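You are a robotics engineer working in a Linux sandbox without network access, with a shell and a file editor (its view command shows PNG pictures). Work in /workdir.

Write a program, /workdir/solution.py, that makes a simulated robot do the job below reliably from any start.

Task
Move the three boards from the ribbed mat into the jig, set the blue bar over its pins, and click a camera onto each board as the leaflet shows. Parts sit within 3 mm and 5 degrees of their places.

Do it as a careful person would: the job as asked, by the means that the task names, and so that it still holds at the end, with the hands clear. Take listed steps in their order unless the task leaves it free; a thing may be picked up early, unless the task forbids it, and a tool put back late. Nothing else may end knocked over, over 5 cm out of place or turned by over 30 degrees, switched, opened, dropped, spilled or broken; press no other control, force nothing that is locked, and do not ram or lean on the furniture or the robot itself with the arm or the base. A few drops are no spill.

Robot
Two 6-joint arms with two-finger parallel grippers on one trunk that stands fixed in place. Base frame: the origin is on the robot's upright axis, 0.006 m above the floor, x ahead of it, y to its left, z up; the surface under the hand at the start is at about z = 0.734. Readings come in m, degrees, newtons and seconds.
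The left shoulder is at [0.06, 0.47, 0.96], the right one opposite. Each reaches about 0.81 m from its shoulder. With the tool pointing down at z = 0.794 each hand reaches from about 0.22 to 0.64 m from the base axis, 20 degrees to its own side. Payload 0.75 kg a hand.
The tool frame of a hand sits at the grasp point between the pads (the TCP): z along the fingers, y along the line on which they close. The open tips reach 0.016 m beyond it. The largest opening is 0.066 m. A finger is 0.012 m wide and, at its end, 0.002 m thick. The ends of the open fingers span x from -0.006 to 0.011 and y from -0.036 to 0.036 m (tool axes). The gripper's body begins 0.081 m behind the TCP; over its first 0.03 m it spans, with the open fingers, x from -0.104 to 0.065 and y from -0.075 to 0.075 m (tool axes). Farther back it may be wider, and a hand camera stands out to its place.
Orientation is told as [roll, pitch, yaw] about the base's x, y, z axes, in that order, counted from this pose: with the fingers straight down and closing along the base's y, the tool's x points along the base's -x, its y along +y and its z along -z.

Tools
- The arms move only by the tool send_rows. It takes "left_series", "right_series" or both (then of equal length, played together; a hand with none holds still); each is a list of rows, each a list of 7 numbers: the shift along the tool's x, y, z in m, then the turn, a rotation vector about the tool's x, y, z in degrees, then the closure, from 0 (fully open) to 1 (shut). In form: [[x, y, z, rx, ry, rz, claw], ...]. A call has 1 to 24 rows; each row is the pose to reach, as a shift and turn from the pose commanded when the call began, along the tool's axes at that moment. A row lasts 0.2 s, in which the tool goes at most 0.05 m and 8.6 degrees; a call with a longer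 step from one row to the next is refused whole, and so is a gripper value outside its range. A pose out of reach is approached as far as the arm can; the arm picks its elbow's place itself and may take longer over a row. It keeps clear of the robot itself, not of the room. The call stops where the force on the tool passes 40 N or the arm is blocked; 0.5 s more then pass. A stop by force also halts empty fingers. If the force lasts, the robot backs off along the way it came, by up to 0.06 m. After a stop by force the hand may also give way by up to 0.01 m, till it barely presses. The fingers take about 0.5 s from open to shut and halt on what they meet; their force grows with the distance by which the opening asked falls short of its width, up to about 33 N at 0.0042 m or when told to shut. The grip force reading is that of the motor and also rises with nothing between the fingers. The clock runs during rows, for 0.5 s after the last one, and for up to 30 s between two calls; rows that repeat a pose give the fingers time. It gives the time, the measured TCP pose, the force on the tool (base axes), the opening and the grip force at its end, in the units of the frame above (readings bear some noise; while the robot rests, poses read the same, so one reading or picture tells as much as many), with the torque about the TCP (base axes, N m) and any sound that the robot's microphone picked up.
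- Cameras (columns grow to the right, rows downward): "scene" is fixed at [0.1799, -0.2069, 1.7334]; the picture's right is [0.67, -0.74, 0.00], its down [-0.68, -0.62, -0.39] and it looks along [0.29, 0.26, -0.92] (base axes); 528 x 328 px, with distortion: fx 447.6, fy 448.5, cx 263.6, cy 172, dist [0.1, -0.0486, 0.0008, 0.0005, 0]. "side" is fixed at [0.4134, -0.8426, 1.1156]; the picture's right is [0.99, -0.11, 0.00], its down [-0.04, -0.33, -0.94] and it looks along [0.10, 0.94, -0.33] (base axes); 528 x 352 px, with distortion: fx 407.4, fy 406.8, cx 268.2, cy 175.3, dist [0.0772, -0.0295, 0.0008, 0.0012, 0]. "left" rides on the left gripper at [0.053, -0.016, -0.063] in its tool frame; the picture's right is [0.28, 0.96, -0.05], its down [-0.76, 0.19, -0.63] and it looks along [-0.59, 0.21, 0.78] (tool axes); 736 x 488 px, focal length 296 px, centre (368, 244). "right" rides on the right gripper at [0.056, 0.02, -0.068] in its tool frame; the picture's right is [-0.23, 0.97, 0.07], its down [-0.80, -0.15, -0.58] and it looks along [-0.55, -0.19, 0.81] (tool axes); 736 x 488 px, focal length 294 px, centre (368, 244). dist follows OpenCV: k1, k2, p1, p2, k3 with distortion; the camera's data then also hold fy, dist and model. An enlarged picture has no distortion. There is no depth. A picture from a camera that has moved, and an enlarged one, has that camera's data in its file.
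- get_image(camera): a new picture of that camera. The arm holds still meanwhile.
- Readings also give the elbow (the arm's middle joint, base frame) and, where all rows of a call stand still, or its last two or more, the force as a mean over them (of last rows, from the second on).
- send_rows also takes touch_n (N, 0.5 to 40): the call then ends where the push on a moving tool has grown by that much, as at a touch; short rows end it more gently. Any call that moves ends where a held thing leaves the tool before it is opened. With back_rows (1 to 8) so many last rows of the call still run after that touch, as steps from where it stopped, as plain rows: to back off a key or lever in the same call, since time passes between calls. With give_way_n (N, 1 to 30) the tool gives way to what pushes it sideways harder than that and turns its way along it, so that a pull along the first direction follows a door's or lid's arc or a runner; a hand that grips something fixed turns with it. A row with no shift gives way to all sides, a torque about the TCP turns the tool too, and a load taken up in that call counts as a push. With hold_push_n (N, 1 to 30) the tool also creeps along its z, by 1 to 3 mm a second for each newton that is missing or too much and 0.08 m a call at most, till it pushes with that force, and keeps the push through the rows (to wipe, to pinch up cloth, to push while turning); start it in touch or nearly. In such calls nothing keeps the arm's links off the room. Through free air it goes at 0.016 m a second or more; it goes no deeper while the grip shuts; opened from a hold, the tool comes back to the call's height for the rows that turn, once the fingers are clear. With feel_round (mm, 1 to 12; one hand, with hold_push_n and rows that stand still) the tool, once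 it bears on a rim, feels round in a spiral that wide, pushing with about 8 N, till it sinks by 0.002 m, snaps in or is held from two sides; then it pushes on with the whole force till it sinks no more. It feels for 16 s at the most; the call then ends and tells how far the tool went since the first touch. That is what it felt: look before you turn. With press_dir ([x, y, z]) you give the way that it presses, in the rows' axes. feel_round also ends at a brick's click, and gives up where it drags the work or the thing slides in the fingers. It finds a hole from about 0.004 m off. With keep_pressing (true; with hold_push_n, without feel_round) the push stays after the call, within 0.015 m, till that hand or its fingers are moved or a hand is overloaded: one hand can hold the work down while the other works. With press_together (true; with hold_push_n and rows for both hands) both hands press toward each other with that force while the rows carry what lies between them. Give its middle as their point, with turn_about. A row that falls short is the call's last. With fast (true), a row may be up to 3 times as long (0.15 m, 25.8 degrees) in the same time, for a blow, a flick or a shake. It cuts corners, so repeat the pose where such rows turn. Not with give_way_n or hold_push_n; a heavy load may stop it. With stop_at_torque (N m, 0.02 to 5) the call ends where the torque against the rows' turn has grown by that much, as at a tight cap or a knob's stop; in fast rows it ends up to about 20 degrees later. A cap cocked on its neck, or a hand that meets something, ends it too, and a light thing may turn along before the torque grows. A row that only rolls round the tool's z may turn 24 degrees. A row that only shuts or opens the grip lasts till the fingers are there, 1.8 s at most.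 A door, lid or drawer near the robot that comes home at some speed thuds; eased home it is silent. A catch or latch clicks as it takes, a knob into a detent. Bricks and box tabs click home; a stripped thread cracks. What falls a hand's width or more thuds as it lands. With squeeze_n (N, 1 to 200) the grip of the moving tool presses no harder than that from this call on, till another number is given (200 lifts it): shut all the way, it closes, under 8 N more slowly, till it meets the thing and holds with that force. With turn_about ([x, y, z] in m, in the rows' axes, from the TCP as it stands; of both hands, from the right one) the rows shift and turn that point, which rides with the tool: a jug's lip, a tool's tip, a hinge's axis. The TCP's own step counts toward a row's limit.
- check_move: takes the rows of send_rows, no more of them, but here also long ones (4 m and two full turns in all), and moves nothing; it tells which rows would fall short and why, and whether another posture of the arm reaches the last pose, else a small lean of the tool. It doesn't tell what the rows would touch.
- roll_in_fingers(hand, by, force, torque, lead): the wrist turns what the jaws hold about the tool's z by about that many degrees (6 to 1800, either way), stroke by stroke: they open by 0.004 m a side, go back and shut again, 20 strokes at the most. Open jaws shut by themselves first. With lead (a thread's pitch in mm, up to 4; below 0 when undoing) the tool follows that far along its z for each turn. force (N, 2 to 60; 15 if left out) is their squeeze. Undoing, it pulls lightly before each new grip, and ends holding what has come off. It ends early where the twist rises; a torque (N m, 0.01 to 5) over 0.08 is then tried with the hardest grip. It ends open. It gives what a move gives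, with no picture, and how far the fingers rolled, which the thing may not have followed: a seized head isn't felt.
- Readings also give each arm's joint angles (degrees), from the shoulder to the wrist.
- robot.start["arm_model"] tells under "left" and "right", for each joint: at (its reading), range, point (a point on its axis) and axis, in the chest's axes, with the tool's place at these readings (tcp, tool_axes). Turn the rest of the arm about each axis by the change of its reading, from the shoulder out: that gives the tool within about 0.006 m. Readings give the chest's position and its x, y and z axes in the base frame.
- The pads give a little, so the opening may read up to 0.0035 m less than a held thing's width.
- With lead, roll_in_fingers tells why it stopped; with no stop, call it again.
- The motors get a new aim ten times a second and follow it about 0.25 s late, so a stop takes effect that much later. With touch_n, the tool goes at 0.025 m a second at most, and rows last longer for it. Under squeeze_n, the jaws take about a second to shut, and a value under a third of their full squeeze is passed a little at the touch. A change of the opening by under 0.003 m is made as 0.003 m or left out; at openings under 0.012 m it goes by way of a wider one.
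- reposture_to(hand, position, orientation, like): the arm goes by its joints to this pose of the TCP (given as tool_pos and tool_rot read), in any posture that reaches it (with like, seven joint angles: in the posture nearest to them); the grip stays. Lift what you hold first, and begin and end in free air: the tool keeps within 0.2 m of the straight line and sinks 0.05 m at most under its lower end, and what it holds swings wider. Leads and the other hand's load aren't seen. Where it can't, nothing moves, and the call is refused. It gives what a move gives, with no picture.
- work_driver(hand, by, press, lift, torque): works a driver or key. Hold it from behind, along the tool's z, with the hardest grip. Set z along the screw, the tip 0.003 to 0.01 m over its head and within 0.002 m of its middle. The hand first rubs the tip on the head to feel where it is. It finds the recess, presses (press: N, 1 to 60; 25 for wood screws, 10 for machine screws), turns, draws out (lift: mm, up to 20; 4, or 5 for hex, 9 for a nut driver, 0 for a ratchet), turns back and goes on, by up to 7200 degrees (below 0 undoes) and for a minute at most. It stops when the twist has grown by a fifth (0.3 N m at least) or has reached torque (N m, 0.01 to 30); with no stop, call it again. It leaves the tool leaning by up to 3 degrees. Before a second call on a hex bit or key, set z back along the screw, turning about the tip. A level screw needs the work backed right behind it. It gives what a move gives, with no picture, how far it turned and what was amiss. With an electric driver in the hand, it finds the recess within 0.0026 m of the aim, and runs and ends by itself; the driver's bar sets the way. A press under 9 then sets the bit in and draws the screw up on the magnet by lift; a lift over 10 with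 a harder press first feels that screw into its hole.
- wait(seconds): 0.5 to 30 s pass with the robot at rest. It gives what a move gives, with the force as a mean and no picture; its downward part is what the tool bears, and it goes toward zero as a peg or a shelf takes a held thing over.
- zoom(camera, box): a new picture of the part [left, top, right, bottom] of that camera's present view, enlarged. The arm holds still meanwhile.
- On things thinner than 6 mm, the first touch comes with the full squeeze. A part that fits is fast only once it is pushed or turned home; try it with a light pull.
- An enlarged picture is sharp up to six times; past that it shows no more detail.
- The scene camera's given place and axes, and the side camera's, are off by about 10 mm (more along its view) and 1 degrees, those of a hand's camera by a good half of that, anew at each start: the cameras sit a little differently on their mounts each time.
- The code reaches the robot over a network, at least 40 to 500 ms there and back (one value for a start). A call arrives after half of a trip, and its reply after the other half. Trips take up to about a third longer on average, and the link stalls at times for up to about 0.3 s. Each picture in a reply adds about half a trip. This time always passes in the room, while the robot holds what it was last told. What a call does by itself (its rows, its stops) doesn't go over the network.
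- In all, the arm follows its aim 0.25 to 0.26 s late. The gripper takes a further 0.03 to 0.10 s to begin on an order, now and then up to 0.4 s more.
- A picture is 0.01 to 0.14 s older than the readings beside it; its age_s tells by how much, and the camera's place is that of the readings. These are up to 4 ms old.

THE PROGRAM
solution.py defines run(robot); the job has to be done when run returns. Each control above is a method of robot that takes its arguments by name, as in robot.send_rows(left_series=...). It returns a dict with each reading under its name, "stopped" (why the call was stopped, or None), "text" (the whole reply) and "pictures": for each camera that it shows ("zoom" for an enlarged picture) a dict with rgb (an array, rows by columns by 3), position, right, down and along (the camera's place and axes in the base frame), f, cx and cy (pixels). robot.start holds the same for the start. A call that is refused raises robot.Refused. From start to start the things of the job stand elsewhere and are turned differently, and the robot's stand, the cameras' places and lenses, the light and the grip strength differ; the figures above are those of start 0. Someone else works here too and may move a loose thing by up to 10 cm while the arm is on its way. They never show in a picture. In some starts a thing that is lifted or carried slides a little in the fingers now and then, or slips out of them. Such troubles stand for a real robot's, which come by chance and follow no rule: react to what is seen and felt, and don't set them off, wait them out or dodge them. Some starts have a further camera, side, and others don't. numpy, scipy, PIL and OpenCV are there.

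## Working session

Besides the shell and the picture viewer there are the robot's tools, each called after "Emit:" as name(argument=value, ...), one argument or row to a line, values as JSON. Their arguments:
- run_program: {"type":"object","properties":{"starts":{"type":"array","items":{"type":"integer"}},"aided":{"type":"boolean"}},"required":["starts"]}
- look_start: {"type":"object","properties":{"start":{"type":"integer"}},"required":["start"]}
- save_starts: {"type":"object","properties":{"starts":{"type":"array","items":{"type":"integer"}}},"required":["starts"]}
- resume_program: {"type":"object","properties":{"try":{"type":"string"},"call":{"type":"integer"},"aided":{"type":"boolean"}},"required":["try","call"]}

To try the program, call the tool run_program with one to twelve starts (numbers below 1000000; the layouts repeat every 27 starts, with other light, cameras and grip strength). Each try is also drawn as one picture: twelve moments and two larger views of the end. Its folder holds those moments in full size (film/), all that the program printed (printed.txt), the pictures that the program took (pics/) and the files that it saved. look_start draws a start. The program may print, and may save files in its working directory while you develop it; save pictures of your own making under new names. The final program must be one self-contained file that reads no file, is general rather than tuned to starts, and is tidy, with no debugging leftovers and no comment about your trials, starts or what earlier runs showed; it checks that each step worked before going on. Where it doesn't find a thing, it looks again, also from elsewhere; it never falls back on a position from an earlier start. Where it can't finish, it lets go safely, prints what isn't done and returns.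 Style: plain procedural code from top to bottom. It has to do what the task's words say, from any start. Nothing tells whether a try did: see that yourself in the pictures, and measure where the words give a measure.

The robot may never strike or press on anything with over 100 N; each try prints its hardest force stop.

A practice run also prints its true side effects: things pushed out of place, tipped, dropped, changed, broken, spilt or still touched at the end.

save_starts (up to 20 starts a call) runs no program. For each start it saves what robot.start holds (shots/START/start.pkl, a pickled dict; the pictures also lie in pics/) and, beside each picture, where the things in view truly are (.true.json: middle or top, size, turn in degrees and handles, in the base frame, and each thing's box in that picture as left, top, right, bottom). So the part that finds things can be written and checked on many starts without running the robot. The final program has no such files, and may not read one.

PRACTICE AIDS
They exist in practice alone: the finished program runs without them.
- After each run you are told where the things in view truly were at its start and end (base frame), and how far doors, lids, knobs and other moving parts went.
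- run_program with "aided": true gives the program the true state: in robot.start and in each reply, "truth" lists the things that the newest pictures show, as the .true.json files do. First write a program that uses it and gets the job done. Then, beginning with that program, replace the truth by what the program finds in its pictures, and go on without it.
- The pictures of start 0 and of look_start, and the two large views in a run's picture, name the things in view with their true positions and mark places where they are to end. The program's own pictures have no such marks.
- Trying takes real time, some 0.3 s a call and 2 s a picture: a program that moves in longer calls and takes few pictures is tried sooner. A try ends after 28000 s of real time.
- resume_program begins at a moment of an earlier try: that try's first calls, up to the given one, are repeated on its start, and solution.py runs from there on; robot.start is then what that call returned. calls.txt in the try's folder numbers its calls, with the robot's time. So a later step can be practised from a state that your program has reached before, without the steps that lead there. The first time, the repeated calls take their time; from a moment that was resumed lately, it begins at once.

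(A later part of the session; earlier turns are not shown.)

```bash
cd /workdir && sed -n 1,420p job.py
```

```text
from mot import *

# ---------------------------------------------------------------- the things of the job
# A thing has a "kind" and a "place"; while held, a "grip" (the hand's pose in its frame) and the "side" that holds it;
# once in place, a "seat" in the jig's frame. A kind tells, in the thing's own frame:
#   seeing    stages: ever finer shapes, each with its grain     tops: heights over the bench at which it may lie
#             sway: doubt of its roll     proof: share of edges that proves it     apart: least distance of two
#             field: half the width of a view that searches for it
#   taking    boxes: its bulk     foot: its height when it lies on the bench     grips: the grips to choose from
#             width, opening, release: the fingers' gap when holding, nearing and leaving it     squeeze: in N
#             grip_stops: heights over the grip at which the hand halts, with the play allowed aside and in height
#   carrying  take_tilts, put_tilts: slight tilts allowed for the sake of reach     travel: the hand's height
#             way_in, way_down: the poses by which it nears its seat, or the bench
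#   seating   descent: heights at which it is lined up, to within play     probing: lengthwise shift at a new try
#             seating: forces to press with, each with a radius to rattle by
#             proud, slack: how high, and how far off in x, y and yaw, it may be seen when it is home


def make_grips(point, leans, flips=(0, 180), headings=(0,)):
    """Grips across the thing's y axis, with the fingers' lowest corner at the point, turned by each heading."""
    corners = 5 * np.sin(np.radians(leans))
    leaning = [pose(np.add(point, (corner, 0, abs(corner))), (0, -lean, 0)) for lean, corner in zip(leans, corners)]
    return np.array([pose(turn=(0, 0, heading)) @ tips @ pose(turn=(0, 0, flip)) @ DOWN
                     for tips, flip, heading in product(leaning, flips, headings)])


def make_tilts(rolls, pitches=(0,), yaws=(0,)):
    return np.array([pose(turn=(0, 0, yaw)) @ pose(turn=(roll, pitch, 0))
                     for roll, pitch, yaw in product(rolls, pitches, yaws)])


def laying_out(*steps):
    """A lifted board's printer hangs from its hinge, so the board comes down nose up and backwards to lay it out."""
    return [pose((61 + ahead, 0, height), (0, -tilt, 0)) @ pose((-61, 0, 0)) for ahead, height, tilt in steps]


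BOARD = {
    "name": "board", "stages": [(BOARD_ROUGH, 1.5), (BOARD_FINE, .3)],
    "tops": (20, 45), "sway": 2, "proof": .6, "apart": 45, "field": 150,
    "boxes": [(-62, 61, -31, 31, -5.5, 4), (61, 130, -41, 41, -5.5, 35), (61, 100, -41, 41, -66, 0)], "foot": 6.3,
    "grips": np.vstack([make_grips((4, .45, -4.2), range(-15, 46, 5)),
                        make_grips((4, .45, -4.2), (-35, -25), flips=(0,))]),
    "width": 61, "opening": WIDEST, "release": WIDEST, "squeeze": 200, "grip_stops": [(0, 1.5, 1)],
    "take_tilts": make_tilts((-2, 0, 2)), "put_tilts": make_tilts(range(-6, 7, 3)), "travel": 145,
    "way_in": laying_out((25, 62, 15), (0, 42, 8), (0, 24, 0)),
    "way_down": laying_out((70, 80, 15), (30, 52, 15), (0, 31, 0), (0, 15, 0)),
    "descent": (12, 7), "play": .6, "probing": 0, "seating": [(7, 2), (7, 4)], "proud": 1.2, "slack": (2, 2, 4.4)}
BAR = {
    "name": "bar", "stages": [(BAR_EDGES, 2), (BAR_EDGES, .6)],
    "tops": (17, 45), "sway": .05, "proof": .62, "apart": 100, "field": 200,
    "boxes": [(-152, 152, -8, 8, -15, 0)], "foot": 17,
    "grips": make_grips((-77, 0, -10), (0, 5, 10), flips=(180,), headings=(0, 180)),
    "width": 16, "opening": 36, "release": 36, "squeeze": 200, "grip_stops": [(0, 1.5, 1)],
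    "take_tilts": make_tilts(range(-15, 16, 5)), "put_tilts": make_tilts(range(-15, 16, 5)), "travel": 110,
    "way_in": [pose((0, 0, 54)), pose((0, 0, 40))], "way_down": [pose((0, 0, 20))],
    "descent": (32, 28), "play": .6, "probing": 4, "seating": [(5, 2), (5, 3), (5, 3)],
    "proud": 5, "slack": (12, 3, 1.5)}
CAMERA = {
    "name": "camera", "stages": [(MODULE_EDGES, .5), (MODULE_EDGES, .2)],
    "tops": (9, 28, 47), "sway": 2, "proof": .68, "apart": 25, "field": 70,
    "boxes": [(-17.4, -13.5, -8.1, 3.1, -.3, .9), (-13.5, -4, -3.1, 3.1, -.3, .4), (-4.2, 4.2, -4.2, 4.2, -.3, 4.5)],
    "foot": .3, "grips": make_grips((0, 0, 1.2), range(-30, 46, 5)),
    "width": 8.3, "opening": 17, "release": 15, "squeeze": 32, "grip_stops": [(0, 1.5, 1)],
    "take_tilts": make_tilts((-4, 0, 4), (-5, 0, 5), range(-15, 16, 5)),
    "put_tilts": np.vstack([make_tilts(np.linspace(-4.5, 4.5, 7), (-8, -4, 0, 4), (-1, 0, 1)),
                            make_tilts(range(-14, 15, 2), (-8, -4, 0))]),
    "travel": 95, "way_in": [pose((0, 0, 28)), pose((0, 0, 14))], "way_down": [pose((0, 0, 18))],
    "descent": (7,), "play": .8, "probing": 0, "seating": [(2, 0)], "proud": 2.9, "slack": (1.2, 1.2, 1.9)}
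JIG = {
    "name": "jig", "stages": [(JIG_EDGES, 3), (JIG_EDGES, .6)], "posts": JIG_POSTS, "covers": [],
    "tops": (8,), "sway": 2, "proof": .6, "apart": 100,
    "boxes": [(-106, 106, -156, 156, -8, 21), (-86, -70, 134, 150, 0, 44), (-86, -70, -150, -134, 0, 44)]}
REST = {
    "name": "module rest", "stages": [(REST_EDGES, 2), (REST_EDGES, .7)],
    "tops": (15,), "sway": 2, "proof": .82, "apart": 100, "boxes": [(-48, 48, -52, 52, -15, 0)]}

# A fallen bar is held nearer its middle; "righted" tells what a quarter turn makes of it.
FIRM_BAR = {**BAR, "grips": make_grips((-46, 0, -11), (0, 5, 10), flips=(180,), headings=(0, 180)),
            "grip_stops": [(0, 6, 7)]}
BAR_ON_SIDE = {**FIRM_BAR, "stages": [(BAR_SIDE_EDGES, 2), (BAR_SIDE_EDGES, .6)], "sway": 1, "width": 12,
               "righted": (FIRM_BAR, pose((0, 6, -8), (-90, 0, 0)))}
BAR_ON_BACK = {**FIRM_BAR, "stages": [(BAR_BACK_EDGES, 2), (BAR_BACK_EDGES, .6)], "sway": 1,
               "righted": (BAR_ON_SIDE, pose((0, 8, -6), (-90, 0, 0)))}
# Among a board's parts the fingers have little room beside a camera.
CAMERA_ON_BOARD = {**CAMERA, "grips": make_grips((0, 0, 1.4), range(-30, 46, 5)), "opening": 13, "release": 11.5,
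                   "grip_stops": [(6, .6, 1.5), (0, 1.5, 1)]}
CAMERA_ON_BACK = {**CAMERA_ON_BOARD, "stages": [(MODULE_BACK_EDGES, .5), (MODULE_BACK_EDGES, .25)], "proof": .74,
                  "release": 15}

IN_SLOT = [pose((-30, y, 16)) for y in SLOTS]
ON_PINS = [pose((-77.8, 0, 32), (0, 0, turn)) for turn in (90, -90)]
ON_BOARD = pose((46.77, -5.02, 1.35))
ON_FLEX = pose((-8.9, 0, .4)) @ make_grips((0, 0, 0), (40, 45, 50), flips=(180,), headings=range(-30, 31, 15))
PLATFORM = (np.eye(4), (-500, 205, -800, 800, 0, 845))  # the robot's own
BEHIND_JIG = (160, 600, -900, 900, 0, 300)
MAT_UNDER_BOARD = (-80, 80, -50, 50, -20, -6)
SAMPLE_BOARD = (-95, 69, -38, 46, -8, 5)
BENCH_POINTS = [(490, 230), (500, -100), (340, -150), (500, -340), (350, 90),
                (500, 80), (430, 380), (380, -380), (600, 330), (600, -420)]  # views that cover all that is in reach
DOUBTS = [(0, 0, 0, 0), (12, -10, 0, 0), (12, 10, 0, 0),
          (30, 0, 5, 0), (30, 0, -5, 0), (30, 0, 0, 5), (30, 0, 0, -5)]  # least reach, height, roll, pitch
ROUGH_BENCH = 740  # its height for the first look round; it is then measured
TRAVEL_HEIGHT = 100
TRIES = 30


def postures(kind):
    """The ways in which a thing of the kind may be found lying."""
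    if kind["name"] == "bar":
        return BAR, BAR_ON_SIDE, BAR_ON_BACK
    return (kind, CAMERA_ON_BACK) if kind is CAMERA_ON_BOARD else (kind,)


def things_of(cell, kind):
    return [thing for thing in cell["things"] if thing["kind"]["name"] == kind["name"]]


def usable(things):
    return [thing for thing in things if "aside" not in thing]


# ---------------------------------------------------------------- planning


def obstacles(cell, but=None):
    others = [thing for thing in cell["things"] if thing is not but]
    return cell["fixed"] + [(thing["place"], box) for thing in others for box in thing["kind"]["boxes"]]


def clearance(places, points, blocks):
    """For each of the places, how near the points that ride on it come to any block."""
    room = np.full(len(places), 100.0)
    for frame, (x0, x1, y0, y1, _, top) in blocks:
        relative = inv(frame) @ places
        x, y, z = np.swapaxes(relative[:, :3, :3] @ points.T + relative[:, :3, 3:], 0, 1)
        room = np.minimum(room, np.max([x0 - x, x - x1, y0 - y, y - y1, z - top], axis=0).min(1))
    return room


def hand_points(opening):
    half = *product((28, -28), range(15, 76, 15), [80]), (-106, 25, 111), (-85, 25, 118), (56, 28, 72), (66, 28, 88)
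    body = [(x, side * y, -depth) for side in (1, -1) for x, y, depth in half]
    corners = np.vstack([finger_corners(opening, side, (25, 36, 47, 58, 69)) for side in (1, -1)])
    return np.vstack([body, corners, (corners[::2] + corners[1::2]) / 2])


def outline_points(kind):
    return np.array([(x, y, box[4]) for box in kind["boxes"]
                     for x in np.linspace(*box[:2], 7) for y in np.linspace(*box[2:4], 3)])


def backed_off(hands, height):
    """Hand poses that much higher: the first 30 mm straight up, the rest half way back along the fingers."""
    hands = np.array(hands)
    slant = np.maximum(np.asarray(height) - 30, 0)[..., None] / 2
    hands[..., :2, 3] += slant * hands[..., :2, 2] / hands[..., 2:3, 2]
    hands[..., 2, 3] += height
    return hands


def aloft(cell, hands, height=TRAVEL_HEIGHT):
    return backed_off(hands, np.maximum(cell["bench"] + height - hands[..., 2, 3], 0))


def strain(cell, side, thing, places, grips, way=()):
    """Grows as taking the thing, or putting it by that way, brings the hand near the arm's limits or other things."""
    kind = thing["kind"]
    stations = [places @ step @ grips for step in (*way[:1], np.eye(4))]
    reach = np.min([spare_reach(side, hands) for hands in (*stations, aloft(cell, stations[0], kind["travel"]))], 0)
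    room = np.min([clearance(hands, hand_points(kind["opening"]), obstacles(cell, thing)) for hands in stations], 0)
    return np.exp(np.minimum((12 - reach) / 5, 20)) + np.exp(np.minimum((8 - room) / 4, 20))


def awkwardness(grips):
    """Fingers that stand upright hold best, and a camera that looks straight down sees best."""
    lean, slant = np.degrees(np.arccos(np.clip(-grips[:, 2, :3] @ [[0, -.6], [0, 0], [1, .8]], -1, 1))).T
    return (lean / 40) ** 2 + (slant / 42) ** 4


def eased(cell, side, thing, place, grips, way=()):
    """For each grip, the least strain with the thing at the place, and the slight tilt that gives it."""
    tilts, slight = (thing["kind"]["put_tilts"], (3, 6, 2)) if way else (thing["kind"]["take_tilts"], (3, 6, 6))
    costs = np.array([norm(turn_of(tilt) / slight) ** 2 + strain(cell, side, thing, place @ tilt, grips, way)
                      for tilt in tilts])
    return costs.min(0), tilts[costs.argmin(0)]


def winding(side, hands):
    """The turn of the wrist's last joint, scaled so that a change of it counts as a cost."""
    return joints_for(side, hands.reshape(-1, 4, 4))[:, 5] / 200


def free_spots(cell, thing):
    """Some thousand places on the bare bench for the thing, and how cramped each is."""
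    kind = thing["kind"]
    turns = np.array([pose((0, 0, cell["bench"] + kind["foot"]), (0, 0, yaw)) for yaw in range(0, 360, 10)])
    spots = np.vstack([pose((x, y, 0)) @ turns for x in range(250, 480, 10) for y in range(-300, 301, 15)])
    blocks = [block for block in obstacles(cell, thing) if block is not cell["floor"]]
    room = np.min([clearance(spots @ pose((ahead, 0, 0)), outline_points(kind) * (1, 1, 0) - (0, 0, 50), blocks)
                   for ahead in (0, kind["way_down"][0][0, 3] * 0.6)], axis=0)
    free = np.random.default_rng(0).permutation(np.flatnonzero(room >= min(0, room.max())))[:4000]
    elbow_room = clearance(spots[free] @ DOWN, hand_points(WIDEST), [PLATFORM])
    return spots[free], np.exp((30 - room[free]) / 8) + 4 * np.exp(-elbow_room / 35)


def plan(cell, thing, seats):
    """The best arm and grip for moving the thing, and its seat; or a free spot, if it has to be taken anew there."""
    kind, place = thing["kind"], thing["place"]
    if "grip" in thing:
        grips, takes = np.array([thing["grip"], *kind["grips"]]), {(thing["side"], 0): 0}
    else:
        grips = kind["grips"]
        takes = {(side, i): cost for side in SHOULDERS
                 for i, cost in enumerate(awkwardness(grips) + eased(cell, side, thing, place, grips)[0])}
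    if "righted" in kind or kind is CAMERA_ON_BACK:
        side, i = min(takes, key=takes.get)
        return {"cost": takes[side, i], "side": side, "grip": grips[i]}
    puts, ways = [], []
    for side, seat in product(SHOULDERS, seats):
        goal = cell["jig"]["place"] @ seat
        wound = winding(side, goal @ grips)
        carrying = abs(wound - winding(side, place @ grips)) + 6 * thing.get("misses", 0)
        for i, cost in enumerate(awkwardness(grips) + eased(cell, side, thing, goal, grips, kind["way_in"])[0]):
            puts.append((cost, side, i, wound[i]))
            ways.append({"cost": takes.get((side, i), np.inf) + carrying[i] + cost,
                         "side": side, "grip": grips[i], "seat": seat})
    relay_cost = 4 + 4 * thing.get("relays", 0) + 4 * ("grip" in thing)
    if min(way["cost"] for way in ways) > min(takes.values()) + min(puts)[0] + relay_cost:
        spots, cramped = free_spots(cell, thing)
        onward = np.min([strain(cell, side, thing, spots, grips[i]) + abs(wound - winding(side, spots @ grips[i]))
                         + cost for cost, side, i, wound in sorted(puts)[:5]], axis=0)
        for side, i in sorted(takes, key=takes.get)[:8]:
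            costs = (takes[side, i] + abs(winding(side, spots @ grips[i]) - winding(side, place @ grips[i]))
                     + strain(cell, side, thing, spots, grips[i], kind["way_down"]) + cramped + onward + relay_cost)
            ways.append({"cost": costs.min(), "side": side, "grip": grips[i], "spot": spots[costs.argmin()]})
    return min(ways, key=lambda way: way["cost"])


# ---------------------------------------------------------------- moving about


def travel(cell, arm, goal, height=TRAVEL_HEIGHT, load=()):
    """Takes the hand to the goal at travel height, turning it round in the open if need be."""
    side = arm["side"]
    if arm["hand"][2, 3] < cell["bench"] + height - 15:
        withdraw(cell, arm, height)
    start, routes, merits = arm["hand"], [], []
    for spin in (0, 1, -1):
        routes.append(direct := between(start, goal, 30, spin))
        for skip in (0, len(direct) // 4):
            turning = np.array(direct[skip:len(direct) - skip])
            turning[:, :2, 3] = 390, 0.6 * SHOULDERS[side][1]
            routes.append([*between(start, turning[0], 30), *turning[1:], *between(turning[-1], goal, 30)])
    for route in routes:
        hands = np.array([start, *route])
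        jump = abs(np.diff(joints_for(side, hands), axis=0)).max()
        room = clearance(hands[1:], np.vstack([hand_points(arm["width"]), *load]), cell["fixed"]).min()
        merits.append(min(10, spare_reach(side, hands[1:]).min(), room, 40 - jump) - len(route) / 20)
    drive(arm, joints_for(side, np.array(routes[np.argmax(merits)])), 45)


def withdraw(cell, arm, height):
    hand = arm["hand"]
    glide(arm, raised(hand, 30), aloft(cell, hand, max(height, hand[2, 3] + 31 - cell["bench"])))


def park(cell, arm):
    place = pose((300, 1.1 * SHOULDERS[arm["side"]][1], 950)) @ DOWN
    if distance(arm["hand"], place) > 30:
        travel(cell, arm, place)


def use(cell, side):
    """The arm of that side, with the other one out of its way."""
    park(cell, cell["arms"][OTHER[side]])
    return cell["arms"][side]


def lower(arm, depth, step):
    """Lowers the hand till it bears on something; tells whether it does."""
    start = arm["hand"]
    while start[2, 3] - arm["hand"][2, 3] < depth:
        height = arm["hand"][2, 3]
        nudge(arm, raised(start, height - start[2, 3] - step), free=False)
        if height - arm["hand"][2, 3] < step / 2:
            return True
    return False


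def plumb(arm, place, grip):
    """The hand's goal for that grip on a level place; the way is turned back by as much as the wrist is read askew."""
    askew = np.clip(np.degrees(np.cross(place[:3, 2], (0, 0, 1))), -6, 6)
    way = (place @ grip - arm["hand"])[:3, 3]
    return pose(apply(pose(turn=askew), way) - way) @ place @ grip


def close_in(arm, goal, play, height_play):
    """Nudges the hand till it stands at the goal; it isn't lifted for a trifle, as the shoulder jerks when reversed."""
    sunk = 0
    for tries in range(10):
        nudge(arm, raised(goal, sunk))
        *aside, above = (arm["hand"] - goal)[:3, 3]
        if norm(aside) < play * 1.1 ** tries and abs(above) < height_play + tries / 4:
            return
        if above > 8:
            break
        sunk = above if -height_play < above < 0 else 0
    raise Mishap("the hand did not get to its goal")


def touch(arm, goal):
    """Sets the hand down on what lies under it at the goal."""
    for _ in range(5):
        close_in(arm, raised(goal, 5), 0.7, 2)
        nudge(arm, raised(goal, -1.5), free=False)
        if distance(arm["hand"], goal) < 1.4:
            return
    raise Mishap("the fingers did not land where they should")


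def sink(arm, goal):
    """Lowers the hand toward the goal as far as it gets, in steps so short that it hardly veers where it is held up."""
    gap = np.inf
    while gap > 11 and (arm["hand"] - goal)[2, 3] < gap - 4:
        gap = (arm["hand"] - goal)[2, 3]
        nudge(arm, raised(goal, gap - 8 if gap > 11 else 0), free=False)


# ---------------------------------------------------------------- looking


def hide_thing(view, thing):
    for box in thing["kind"]["boxes"]:
        hide(view, apply(thing["place"], corners_of(box)))


def sight(arm, kind, guesses, reach, twist, cover=None):
    """Looks closely for a thing near the guesses; gives its pose and how well it was made out."""
    edges = kind["stages"][-1][0]
    margins = np.max(reach) * corners_of((-1, 1, -1, 1, 0, 0))
    view = arm["view"] = look(arm, apply(guesses[0], np.vstack([edges[:, :3] + margin for margin in margins])))
    if cover:
        hide_thing(view, cover)
    return home_in(view, kind, guesses, reach, twist)


def locate(arm, thing, reach, twist=4, cover=None, guesses=()):
    """Brings the thing's place up to date; the wider the reach, the more its height and tilt are in doubt too."""
    doubts = [pose((0, 0, height), (roll, pitch, 0)) for least, height, roll, pitch in DOUBTS if np.max(reach) >= least]
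    place, share = sight(arm, thing["kind"], guesses or thing["place"] @ doubts, reach, twist, cover)
    if share < thing["kind"]["proof"] - 0.2:
        raise Mishap(f"the {thing['kind']['name']} was not seen where it was expected")
    thing["place"] = place


def in_sight(arm, thing):
    """Tells whether the fingers leave enough of the thing in view to measure it."""
    return count_shown(blank_view(arm), thing["place"], thing["kind"]["stages"][-1][0]) >= 45


def crosswise_edges(arm, thing):
    """Which of the thing's crosswise edges show in the last picture; only they tell where it lies lengthwise."""
    edges = thing["kind"]["stages"][-1][0]
    return match_edges(arm["view"], edges[abs(edges[:, 4]) > 0.7], thing["place"], 0.5)[3]


def on_sample_card(view, board):
    return fit([(view, SAMPLE_CARD_EDGES)], board, (8, 6, 4, 3, 2))[1] > 0.65


def discover(cell, arm, view, kind, guesses, count):
    """Adds the things of the kind that lie at the guesses, each checked close up, till that many are known."""
    shape, grain = kind["stages"][0]
    reach = (45, 10) if kind["name"] == "bar" else 5 * grain
    reaches, leeway = grain * np.array([6, 4, 3, 2, 1.4, 1]), (40, 40, 20, 2 * kind["sway"], 4, 15)
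    for guess in guesses:
        known = things_of(cell, kind)
        place, share = best_of(fit([(view, shape)], guess @ pose(turn=(0, 0, yaw)), reaches, leeway) for yaw in (0, 90))
        taken = any(distance(thing["place"], place) < max(kind["apart"], 45 * ("seat" in thing)) for thing in known)
        if len(known) >= count or share < 0.6 or taken or abs(place - guess)[2, 3] > 45:
            continue
        sightings = []
        for posture in postures(kind):
            seen, share = sight(arm, posture, [place, place @ pose(turn=(0, 0, 180))], reach, 5)
            new = all(distance(thing["place"], seen) > 15 for thing in known)
            if kind["name"] == "board" and on_sample_card(view, seen):
                cell["fixed"].append((seen, SAMPLE_BOARD))
            elif share > posture["proof"] and new and abs(seen - guess)[2, 3] < 45:
                sightings.append(({"kind": posture, "place": seen}, (share - 0.6) * len(posture["stages"][-1][0])))
        if sightings:
            cell["things"].append(best_of(sightings)[0])


def overlook(cell, side, point, height):
    """Brings the hand to where its camera looks down on the point between the fingers."""
    arm = use(cell, side)
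    x, y = point - SHOULDERS[side][:2]
    facing = pose((*SHOULDERS[side][:2], cell["bench"] + height), (0, 0, np.degrees(np.arctan2(y, x))))
    out = np.clip(np.hypot(x, y) - 0.25 * height, 260, 560 - 0.2 * height)
    open_to(arm, WIDEST)
    travel(cell, arm, facing @ pose((out, arm["mount"][1, 3] * height / 120, 0)) @ DOWN)
    return arm


def survey(cell, wanted, points, reach, side=None):
    """Looks round one point after another till the wanted number of each kind is known; tells whether it is."""
    for point in np.array(points):
        if all(len(things_of(cell, kind)) >= count for kind, count in wanted):
            break
        arm = overlook(cell, side or ("left" if point[1] > 0 else "right"), point, min(reach + 80, 280))
        centre, coarseness = pose((*point, cell["bench"])), 1.5 if reach > 150 else 1
        view = look(arm, apply(centre, corners_of((-reach - 15, reach + 15) * 2 + (0, 15))))
        for kind, count in wanted:
            for top, posture in product(kind["tops"] if "jig" in cell else kind["tops"][:1], postures(kind)):
                if len(things_of(cell, kind)) < count:
                    shape, grain = posture["stages"][0]
                    guesses = scan(view, shape, raised(centre, top), reach, 180, grain * coarseness, 2 * count)
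                    discover(cell, arm, view, posture, guesses, count)
            if kind["name"] == "board" and "jig" in cell:
                discover(cell, arm, view, kind, tumbled_boards(view, cell["bench"]), count)
```

```bash
cd /workdir && sed -n 420,720p job.py
```

```text
                discover(cell, arm, view, kind, tumbled_boards(view, cell["bench"]), count)
    return all(len(things_of(cell, kind)) >= count for kind, count in wanted)


def search(cell, kind, count, place, side=None):
    """Looks for that many further things of the kind at the place and all round it; gives those found."""
    known = len(things_of(cell, kind))
    steps = np.array(sorted(product((0, -1, 1), repeat=2), key=norm))
    survey(cell, [(kind, known + count)], place[:2, 3] + 1.3 * kind["field"] * steps, kind["field"], side)
    return things_of(cell, kind)[known:]


def at_hand(cell, kind):
    """The things of the kind that are still to be had; if none is known, the bench is searched from two heights."""
    if all("seat" in thing for thing in usable(things_of(cell, kind))):
        wanted = [(kind, len(things_of(cell, kind)) + 1)]
        for reach in 2 * kind["field"], 1.3 * kind["field"]:
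            survey(cell, wanted, BENCH_POINTS, reach)
    return [thing for thing in usable(things_of(cell, kind)) if "seat" not in thing]


# ---------------------------------------------------------------- taking, carrying and letting go


def approach(cell, arm, thing, grip):
    """Brings the open hand to just above its grip on the thing, looking at the thing anew at each stop."""
    open_to(arm, WIDEST)
    travel(cell, arm, aloft(cell, thing["place"] @ backed_off(grip, 70)))
    locate(arm, thing, 32, 10)
    glide(arm, plumb(arm, thing["place"], backed_off(grip, 40)))
    locate(arm, thing, 8)
    open_to(arm, max(thing["kind"]["opening"], 24))
    glide(arm, plumb(arm, thing["place"], raised(grip, 16)))
    locate(arm, thing, 4)
    close_in(arm, plumb(arm, thing["place"], raised(grip, 10)), 1.5, 3)
    locate(arm, thing, 2, 2)
    found = crosswise_edges(arm, thing)
    if found.sum() < 0.4 * len(found) - 1:
        raise Mishap(f"the end of the {thing['kind']['name']} was not seen where it was expected")


def grasp(cell, arm, thing, grip):
    kind, tilt = thing["kind"], eased(cell, arm["side"], thing, thing["place"], grip[None])[1][0]
    approach(cell, arm, thing, tilt @ grip)
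    before = thing["place"]
    set_opening(arm, kind["opening"])
    for height, *play in kind["grip_stops"]:
        close_in(arm, plumb(arm, thing["place"], raised(tilt @ grip, height)), *play)
        if in_sight(arm, thing):
            locate(arm, thing, 3)
    if (inv(before) @ thing["place"])[2, 2] < 0.998:
        raise Mishap(f"a finger has tipped the {kind['name']}")
    set_opening(arm, 0, squeeze_n=kind["squeeze"])
    thing.update(grip=inv(thing["place"]) @ arm["hand"], side=arm["side"])
    if snapped(arm):
        raise Mishap("the camera snapped in under the closing fingers")
    check_hold(arm, thing)


def off_centre(thing, seat):
    """A camera that lies beside its seat leaves no room for the outer finger, so the grip is shifted to sweep it in."""
    x, y, _ = (inv(thing["place"]) @ seat)[:3, 3]
    beside = thing["kind"]["name"] == "camera" and abs(x) < 12 and 2.5 < abs(y) < 9
    return pose((0, 1.3 * np.sign(y) * beside, 0))


def holds(arm, thing):
    return abs(arm["width"] - thing["kind"]["width"] + 1) < 3.5


def squared(grip):
    """The grip once the fingers have centred the thing and turned it square to themselves."""
    held = inv(grip)
    turn = np.degrees(np.cross(held[:3, 1], (0, np.sign(held[1, 1]), 0)))
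    return inv(pose(held[:3, 3] * (1, 0, 1), turn) @ pose(turn=turn_of(held)))


def check_hold(arm, thing):
    """Measures how the thing has slid or turned between the fingers, as far as they don't hide it."""
    if not holds(arm, thing):
        raise Mishap(f"the {thing['kind']['name']} is not in the fingers")
    along, swings = thing["grip"][0, 3], sorted(range(-28, 29, 7), key=abs)
    for _ in range(2):
        guesses = [arm["hand"] @ pose(turn=(0, swing, 0)) @ inv(squared(thing["grip"])) for swing in swings]
        thing["place"] = guesses[0]
        if in_sight(arm, thing):
            locate(arm, thing, (5, 1.2), 2, guesses=guesses)
            if crosswise_edges(arm, thing).sum() < 6:
                thing["place"] = thing["place"] @ pose(((inv(thing["place"]) @ arm["hand"])[0, 3] - along, 0, 0))
        thing["grip"] = inv(thing["place"]) @ arm["hand"]
        if norm(turn_of(inv(guesses[0]) @ thing["place"])) < 5:
            break


def carry(cell, arm, thing, goal):
    kind, grip = thing["kind"], thing["grip"]
    load = apply(inv(grip), outline_points(kind))
    travel(cell, arm, aloft(cell, goal @ grip, kind["travel"]), kind["travel"], load)


def turn_over(cell, arm, bar):
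    """Gives a fallen bar a quarter turn in the air, where the other hand takes it from above."""
    taker, (kind, turn) = cell["arms"][OTHER[arm["side"]]], bar["kind"]["righted"]
    giving = inv(turn) @ bar["grip"]
    grip = next(grip for grip in kind["grips"] if grip[0, 3] * giving[0, 3] < 0)
    yaw = 90 + 90 * np.sign(giving[1, 2] * SHOULDERS[arm["side"]][1])
    carry(cell, arm, bar, pose((400, 0, cell["bench"] + 170), (0, 0, yaw)) @ inv(turn))
    check_hold(arm, bar)
    held = dict(bar)
    bar.update(kind=kind, place=bar["place"] @ turn)
    try:
        grasp(cell, taker, bar, grip)
    except Mishap:
        bar.update(held)
        set_opening(taker, WIDEST)
        glide(taker, raised(taker["hand"], 70))
        raise
    set_opening(arm, kind["release"])
    glide(arm, arm["hand"] @ pose((0, 0, -70)))


def snapped(arm):
    """Tells whether a plug was heard to snap in, and not to pop out again."""
    return arm["heard"].rfind("snap") > arm["heard"].rfind("pop")


def let_go(arm, thing):
    """Opens and lifts the fingers; beside a snapped camera they slide back first, or they might lift its board."""
    bear_down(arm, 0)
    grip = thing.pop("grip")
    thing.update(place=arm["hand"] @ inv(grip), misses=0)
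    (loosen if thing["kind"] is CAMERA_ON_BOARD else set_opening)(arm, thing["kind"]["release"])
    if snapped(arm):
        glide(arm, thing["place"] @ pose((-8, 0, 0)) @ grip)
    glide(arm, raised(arm["hand"], 30))


def set_down(cell, arm, thing, spot):
    way = thing["kind"]["way_down"]
    carry(cell, arm, thing, spot @ way[0])
    glide(arm, *(spot @ step @ thing["grip"] for step in way))
    if not lower(arm, 40, 5):
        raise Mishap("the bench was not felt")
    let_go(arm, thing)
    thing["relays"] = thing.get("relays", 0) + 1


def put_aside(cell, arm, thing):
    """Lays the held thing out of the way: a camera on its rest if there is room in reach, else on the bench."""
    kind, (spots, costs) = thing["kind"], free_spots(cell, thing)
    for rest in things_of(cell, REST):
        free = all(distance(camera["place"], rest["place"]) > 20 for camera in things_of(cell, CAMERA))
        if kind["name"] == "camera" and free:
            middle = [rest["place"] @ pose(turn=(0, 0, yaw)) @ pose((4, 0, 0)) for yaw in range(0, 360, 10)]
            spots, costs = np.vstack([middle, spots]), np.r_[np.zeros(len(middle)), costs + 5]
    costs += strain(cell, arm["side"], thing, spots, thing["grip"], kind["way_down"])
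    set_down(cell, arm, thing, spots[costs.argmin()])
    thing["aside"] = True
    print(f"A {kind['name']} was put aside.")


# ---------------------------------------------------------------- seating


def seat_offset(arm, thing, jig, seat, reach):
    """How the thing lies to its seat, both seen from where the hand stands."""
    if "grip" in thing:
        check_hold(arm, thing)
    else:
        locate(arm, thing, reach)
    locate(arm, jig, reach, 2 + reach / 5, thing)
    return inv(jig["place"] @ seat) @ thing["place"]


def on_seat(cell, arm, thing, seat, askew=5):
    """Tells whether the thing is seen to lie on its seat by itself, turned by less than askew."""
    thing["place"] = cell["jig"]["place"] @ seat
    set_opening(arm, WIDEST)
    try:
        offset = seat_offset(arm, thing, cell["jig"], seat, 16)
    except Mishap:
        return False
    aside = offset[:2, 3] / np.maximum(thing["kind"]["slack"][:2], 2.5)
    return norm(aside) < 1 and offset[2, 3] < min(thing["kind"]["proud"] + 0.8, 3) and norm(turn_of(offset)) < askew


def check_seat(cell, arm, thing, seat, askew=5):
    if not on_seat(cell, arm, thing, seat, askew):
        raise Mishap(f"the {thing['kind']['name']} is not seen on its seat")


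def tilted_seat(cell, thing, seat):
    """The seat, tilted where that brings it within the arm's reach."""
    place = cell["jig"]["place"] @ seat
    return seat @ eased(cell, thing["side"], thing, place, thing["grip"][None], thing["kind"]["way_in"])[1][0]


def lookout(cell, arm, thing, place):
    """Where to carry the thing, near the place, so that it and the fingers leave much of the jig in view."""
    jig, view = cell["jig"], blank_view(arm)
    hide_thing(view, thing)
    shifts, shown = np.array(list(product((0, -40, -80), range(-80, 81, 40), [0]))), []
    hands = aloft(cell, np.array([pose(shift) @ place @ thing["grip"] for shift in shifts]), thing["kind"]["travel"])
    for camera in hands @ arm["mount"]:
        edges = shape_from(apply(inv(jig["place"]), camera[:3, 3]), jig["kind"]["stages"][0][0], jig["kind"])
        shown.append(count_shown({**view, "pose": camera}, jig["place"], edges))
    merits = np.minimum(shown, 300) - norm(shifts, axis=1) / 2 + 10 * np.minimum(spare_reach(arm["side"], hands), 5)
    return pose(shifts[np.argsort(-merits)[2 * thing.get("misses", 0) % 7]]) @ place


def bring_over(cell, arm, thing, seat):
    """Takes the held thing to just above its seat, directly if it all but lies there; gives the seat as reachable."""
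    kind, jig = thing["kind"], cell["jig"]
    if distance(jig["place"] @ seat, thing["place"]) < 35:
        offset, under_bar = seat_offset(arm, thing, jig, seat, 32), "covers" in kind
        if under_bar or norm(offset[:3, 3]) < 9 and norm(turn_of(offset)) < 25:
            goal, height = tilted_seat(cell, thing, seat), kind["descent"][0] + 3
            glide(arm, raised(arm["hand"], max(height - offset[2, 3], 0)),
                  plumb(arm, jig["place"], raised(goal, height) @ thing["grip"]))
            seat_offset(arm, thing, jig, seat, 8)
            return goal
    entry = jig["place"] @ tilted_seat(cell, thing, seat) @ kind["way_in"][0]
    carry(cell, arm, thing, lookout(cell, arm, thing, entry))
    seat_offset(arm, thing, jig, seat, 32 + 10 * thing.get("misses", 0))
    goal = tilted_seat(cell, thing, seat)
    carry(cell, arm, thing, jig["place"] @ goal @ kind["way_in"][0])
    for steps, reach in (kind["way_in"][:1], 14), (kind["way_in"][1:], 8):
        glide(arm, *(plumb(arm, jig["place"], goal @ step @ thing["grip"]) for step in steps))
        seat_offset(arm, thing, jig, seat, reach)
    return goal


def hover(arm, thing, jig, seat, goal):
    """Brings the held thing to just above the goal, guided by the hand's camera."""
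    kind = thing["kind"]
    for height in kind["descent"]:
        play = kind["play"] + (height - kind["descent"][-1]) / 5
        close_in(arm, plumb(arm, jig["place"], raised(goal, height) @ thing["grip"]), play, 2)
        seat_offset(arm, thing, jig, seat, 2)


def press_home(arm, thing, jig, seat, aim, vigour):
    """Presses the held thing down at the aim; tells whether it is seen to touch its seat."""
    kind, hand = thing["kind"], plumb(arm, jig["place"], raised(aim, -0.5) @ thing["grip"])
    for force, radius in kind["seating"]:
        sink(arm, hand)
        bear_down(arm, vigour * force)
        if radius:
            rattle(arm, vigour * radius)
        offset = seat_offset(arm, thing, jig, seat, 3)
        ends = apply(offset, corners_of(kind["boxes"][0]) * (.8, .8, 0))[:, 2].reshape(2, -1).min(1) / kind["proud"]
        *aside, turned = np.divide([*offset[:2, 3], yaw_of(offset)], kind["slack"])
        if snapped(arm) or min(ends) < 1 and max(ends) < 3 and max(norm(aside), abs(turned)) < vigour:
            return True
    return False


def ease_off(arm, thing):
    bear_down(arm, 0)
    glide(arm, raised(arm["hand"], thing["kind"]["descent"][0]))


def land(arm, thing, jig, seat, goal):
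    """Sets the held thing on its seat; where it misses or sticks, with more vigour and, for the bar, shifted along."""
    for vigour, probe in (1, 0), (1.2, 1), (1.4, -1), (1.6, 2):
        aim = goal @ pose((probe * thing["kind"]["probing"] * thing["grip"][0, 0], 0, 0))
        hover(arm, thing, jig, seat, aim)
        if press_home(arm, thing, jig, seat, aim, vigour):
            return
        ease_off(arm, thing)
    raise Mishap(f"the {thing['kind']['name']} does not go home")


def set_in(cell, arm, thing, seat):
    land(arm, thing, cell["jig"], seat, bring_over(cell, arm, thing, seat))
    let_go(arm, thing)
    check_seat(cell, arm, thing, seat)


def click(arm, forces):
    """Presses harder and harder till a camera's plug is heard to snap in."""
    for force in forces:
        if not snapped(arm):
            bear_down(arm, force)


def tamp(cell, arm, camera):
    """Presses a camera that lies on its socket home with the shut fingers, from where the arm can press best."""
    grip = ON_FLEX[np.argmin(strain(cell, arm["side"], camera, camera["place"], ON_FLEX))]
    approach(cell, arm, camera, raised(grip, 4))
    set_opening(arm, 0)
    touch(arm, plumb(arm, camera["place"], grip))
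    click(arm, (5, 10, 15, 20, 26, 32))
    bear_down(arm, 0)
    glide(arm, raised(arm["hand"], 30))
    if not snapped(arm):
        raise Mishap("the camera did not snap in")


def click_on(cell, arm, camera, seat):
    """Presses the held camera into its socket; where the grip can't do that, lays it there and presses from above."""
```

```bash
cd /workdir && sed -n 720,1000p job.py
```

```text
    """Presses the held camera into its socket; where the grip can't do that, lays it there and presses from above."""
    jig, goal = cell["jig"], bring_over(cell, arm, camera, seat)
    camera["kind"], roll = CAMERA_ON_BOARD, turn_of(goal)[0]
    if abs(roll) < 5:
        land(arm, camera, jig, seat, goal)
        click(arm, (8, 13, 18))
        if not snapped(arm):
            ease_off(arm, camera)
            seat_offset(arm, camera, jig, seat, 4)
    if not snapped(arm):
        hover(arm, camera, jig, seat, goal)
        hand = plumb(arm, jig["place"], pose((0, -roll / 24, 1)) @ goal @ camera["grip"])
        close_in(arm, raised(hand, 3.5), 0.6, 0.6)
        nudge(arm, hand, free=False)
    let_go(arm, camera)
    if not snapped(arm):
        check_seat(cell, arm, camera, seat, 3)
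        tamp(cell, arm, camera)


# ---------------------------------------------------------------- one thing, from where it lies to its seat


def deliver(cell, arm, thing, way):
    """Takes the held thing along the planned way."""
    if "seat" in way:
        (click_on if thing["kind"]["name"] == "camera" else set_in)(cell, arm, thing, way["seat"])
    elif "spot" in way:
        set_down(cell, arm, thing, way["spot"])
    elif "righted" in thing["kind"]:
        turn_over(cell, arm, thing)
    else:
        put_aside(cell, arm, thing)


def recover(cell, arm, thing):
    """Gets the hand clear after a mishap and looks for the thing if it is lost; lists what there is to go on with."""
    kind = thing["kind"]
    if "grip" in thing and (snapped(arm) or arm["stops"] > 1 or not holds(arm, thing)):
        let_go(arm, thing)
    withdraw(cell, arm, kind["travel"])
    take_aim(arm)
    if "grip" in thing:
        thing.update(place=arm["hand"] @ inv(thing["grip"]), misses=thing.get("misses", 0) + 1)
    if "grip" in thing or snapped(arm):
        return [thing]
    cell["things"] = [other for other in cell["things"] if other is not thing]
    return search(cell, CAMERA_ON_BOARD if kind["name"] == "camera" else kind, 1, thing["place"], arm["side"])


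def bring(cell, kind, seats, chosen=()):
    """Brings the chosen thing, or the handiest of the kind, to one of the seats; gives that thing."""
    arm, thing, upset, fumbles = None, None, False, 0
    for _ in range(TRIES):
        try:
            if upset:
                chosen, upset = recover(cell, arm, thing), False
                if snapped(arm):
                    thing.update(seat=seats[0], side=arm["side"])
                    return thing
            if kind is CAMERA and chosen and fumbles > 4:
                print("A camera that can't be picked up is left lying.")
                chosen[0]["aside"], fumbles = True, 0
            things = usable(chosen) or at_hand(cell, kind)
            if not things:
                break
            way, thing = min(((plan(cell, one, seats), one) for one in things), key=lambda pair: pair[0]["cost"])
            arm, upset, fumbles = use(cell, way["side"]), True, fumbles + 1
            arm["heard"] = ""
            if way["cost"] > 1e5:
                raise Mishap(f"the {kind['name']} is out of reach")
            if "grip" not in thing:
                grasp(cell, arm, thing, off_centre(thing, cell["jig"]["place"] @ seats[0]) @ way["grip"])
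            fumbles = 0
            deliver(cell, arm, thing, way)
            if "seat" in way:
                thing["seat"] = way["seat"]
                return thing
            chosen, upset = [thing], False
        except Mishap as mishap:
            print("Trying again, as", mishap)
    raise Mishap(f"no {kind['name']} could be put in its place")


# ---------------------------------------------------------------- the job


def settled(jig, thing):
    """The thing, with the very place where it was seen to lie as its seat."""
    seen = inv(jig["place"]) @ thing["place"]
    thing["seat"] = pose((*seen[:2, 3], thing["seat"][2, 3]), (0, 0, yaw_of(seen)))
    return thing


def loaded_jig(boards, bars, detailed):
    """The jig with its seated things, which hide some of its edges and add theirs; fine ones of the detailed boards."""
    edges = [JIG_EDGES] + [moved(BOARD_ROUGH, board["seat"]) for board in boards]
    return {**JIG, "covers": [(thing["seat"], box) for thing in boards + bars for box in thing["kind"]["boxes"]],
            "stages": [(np.vstack(edges + [moved(BAR_EDGES[::3], bar["seat"]) for bar in bars]), 2),
                       (np.vstack(edges + [moved(BOARD_FINE, board["seat"]) for board in detailed]), .6)]}


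def set_up(cell):
    """Calibrates the hand cameras and finds the things on the bench, and from them its height."""
    for arm in cell["arms"].values():
        take_aim(arm)
        park(cell, arm)
    for side, arm in cell["arms"].items():
        elsewhere = (overlook(cell, side, point, 200) for point in np.array(BENCH_POINTS[:5]))
        if not calibrate(arm) and not any(map(calibrate, elsewhere)):
            raise Mishap(f"the {side} fingers were not made out")
    needed = [(BOARD, 3), (JIG, 1), (BAR, 1)]
    survey(cell, needed + [(REST, 1)], BENCH_POINTS, 300)
    if not survey(cell, needed, BENCH_POINTS, 150):
        raise Mishap("not all things were found")
    cell["jig"] = things_of(cell, JIG)[0]
    cell["bench"] = np.mean([thing["place"][2, 3] - thing["kind"]["tops"][0] for thing in cell["things"]])
    cell["floor"] = (np.eye(4), (-2000, 2000, -2000, 2000, 0, cell["bench"]))
    cell["fixed"] += [cell["floor"], (cell["jig"]["place"], BEHIND_JIG)]
    for board, ahead in product(things_of(cell, BOARD), (0, 60)):
        cell["fixed"].append((pose((ahead, 0, 0)) @ board["place"], MAT_UNDER_BOARD))


def work(cell, undone):
    """The leaflet's steps in their order; each is struck off the list once it is seen to be done."""
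    jig, boards = cell["jig"], []
    for number, seat in enumerate(IN_SLOT, 1):
        boards.append(settled(jig, bring(cell, BOARD, [seat])))
        jig["kind"] = loaded_jig(boards, [], boards)
        undone.remove(f"board {number}")
    bar = settled(jig, bring(cell, BAR, ON_PINS))
    undone.remove("the bar")
    for rest in things_of(cell, REST):
        search(cell, CAMERA, 4, rest["place"])
    for number, board in enumerate(boards, 1):
        jig["kind"] = loaded_jig(boards, [bar], [board])
        board["kind"] = {**BOARD, "covers": [(inv(board["seat"]) @ bar["seat"], BAR["boxes"][0])]}
        camera = bring(cell, CAMERA, [board["seat"] @ ON_BOARD])
        arm = cell["arms"][camera["side"]]
        if not on_seat(cell, arm, board, board["seat"]):
            undone += [f"board {number}", "the bar"]
            arm = cell["arms"][bring(cell, BOARD, [board["seat"]], [board])["side"]]
            undone.remove(f"board {number}")
        if on_seat(cell, arm, camera, camera["seat"]):
            undone.remove(f"camera {number}")
        if "the bar" in undone:
            jig["kind"] = loaded_jig(boards, [], boards)
            if not on_seat(cell, overlook(cell, arm["side"], bar["place"][:2, 3], 200), bar, bar["seat"]):
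                bar = settled(jig, bring(cell, BAR, ON_PINS, [bar]))
            undone.remove("the bar")


def clear_hands(cell):
    """Puts down what is still held and takes both hands out of the way; tells whether they got there."""
    for _ in range(3):
        try:
            for thing in cell["things"]:
                if "grip" in thing and holds(cell["arms"][thing["side"]], thing):
                    put_aside(cell, cell["arms"][thing["side"]], thing)
            for arm in cell["arms"].values():
                park(cell, arm)
            return True
        except Mishap as mishap:
            print("Trying again, as", mishap)
    return False


def run(robot):
    arms = {side: make_arm(robot, side) for side in SHOULDERS}
    cell = {"arms": arms, "things": [], "bench": ROUGH_BENCH, "fixed": [PLATFORM]}
    undone = ["board 1", "board 2", "board 3", "the bar", "camera 1", "camera 2", "camera 3"]
    try:
        set_up(cell)
        work(cell, undone)
    except Mishap as mishap:
        print("Giving up, as", mishap)
    if not clear_hands(cell):
        undone.append("clearing the hands")
    print("Not done: " + ", ".join(undone) if undone else "Done.")
```

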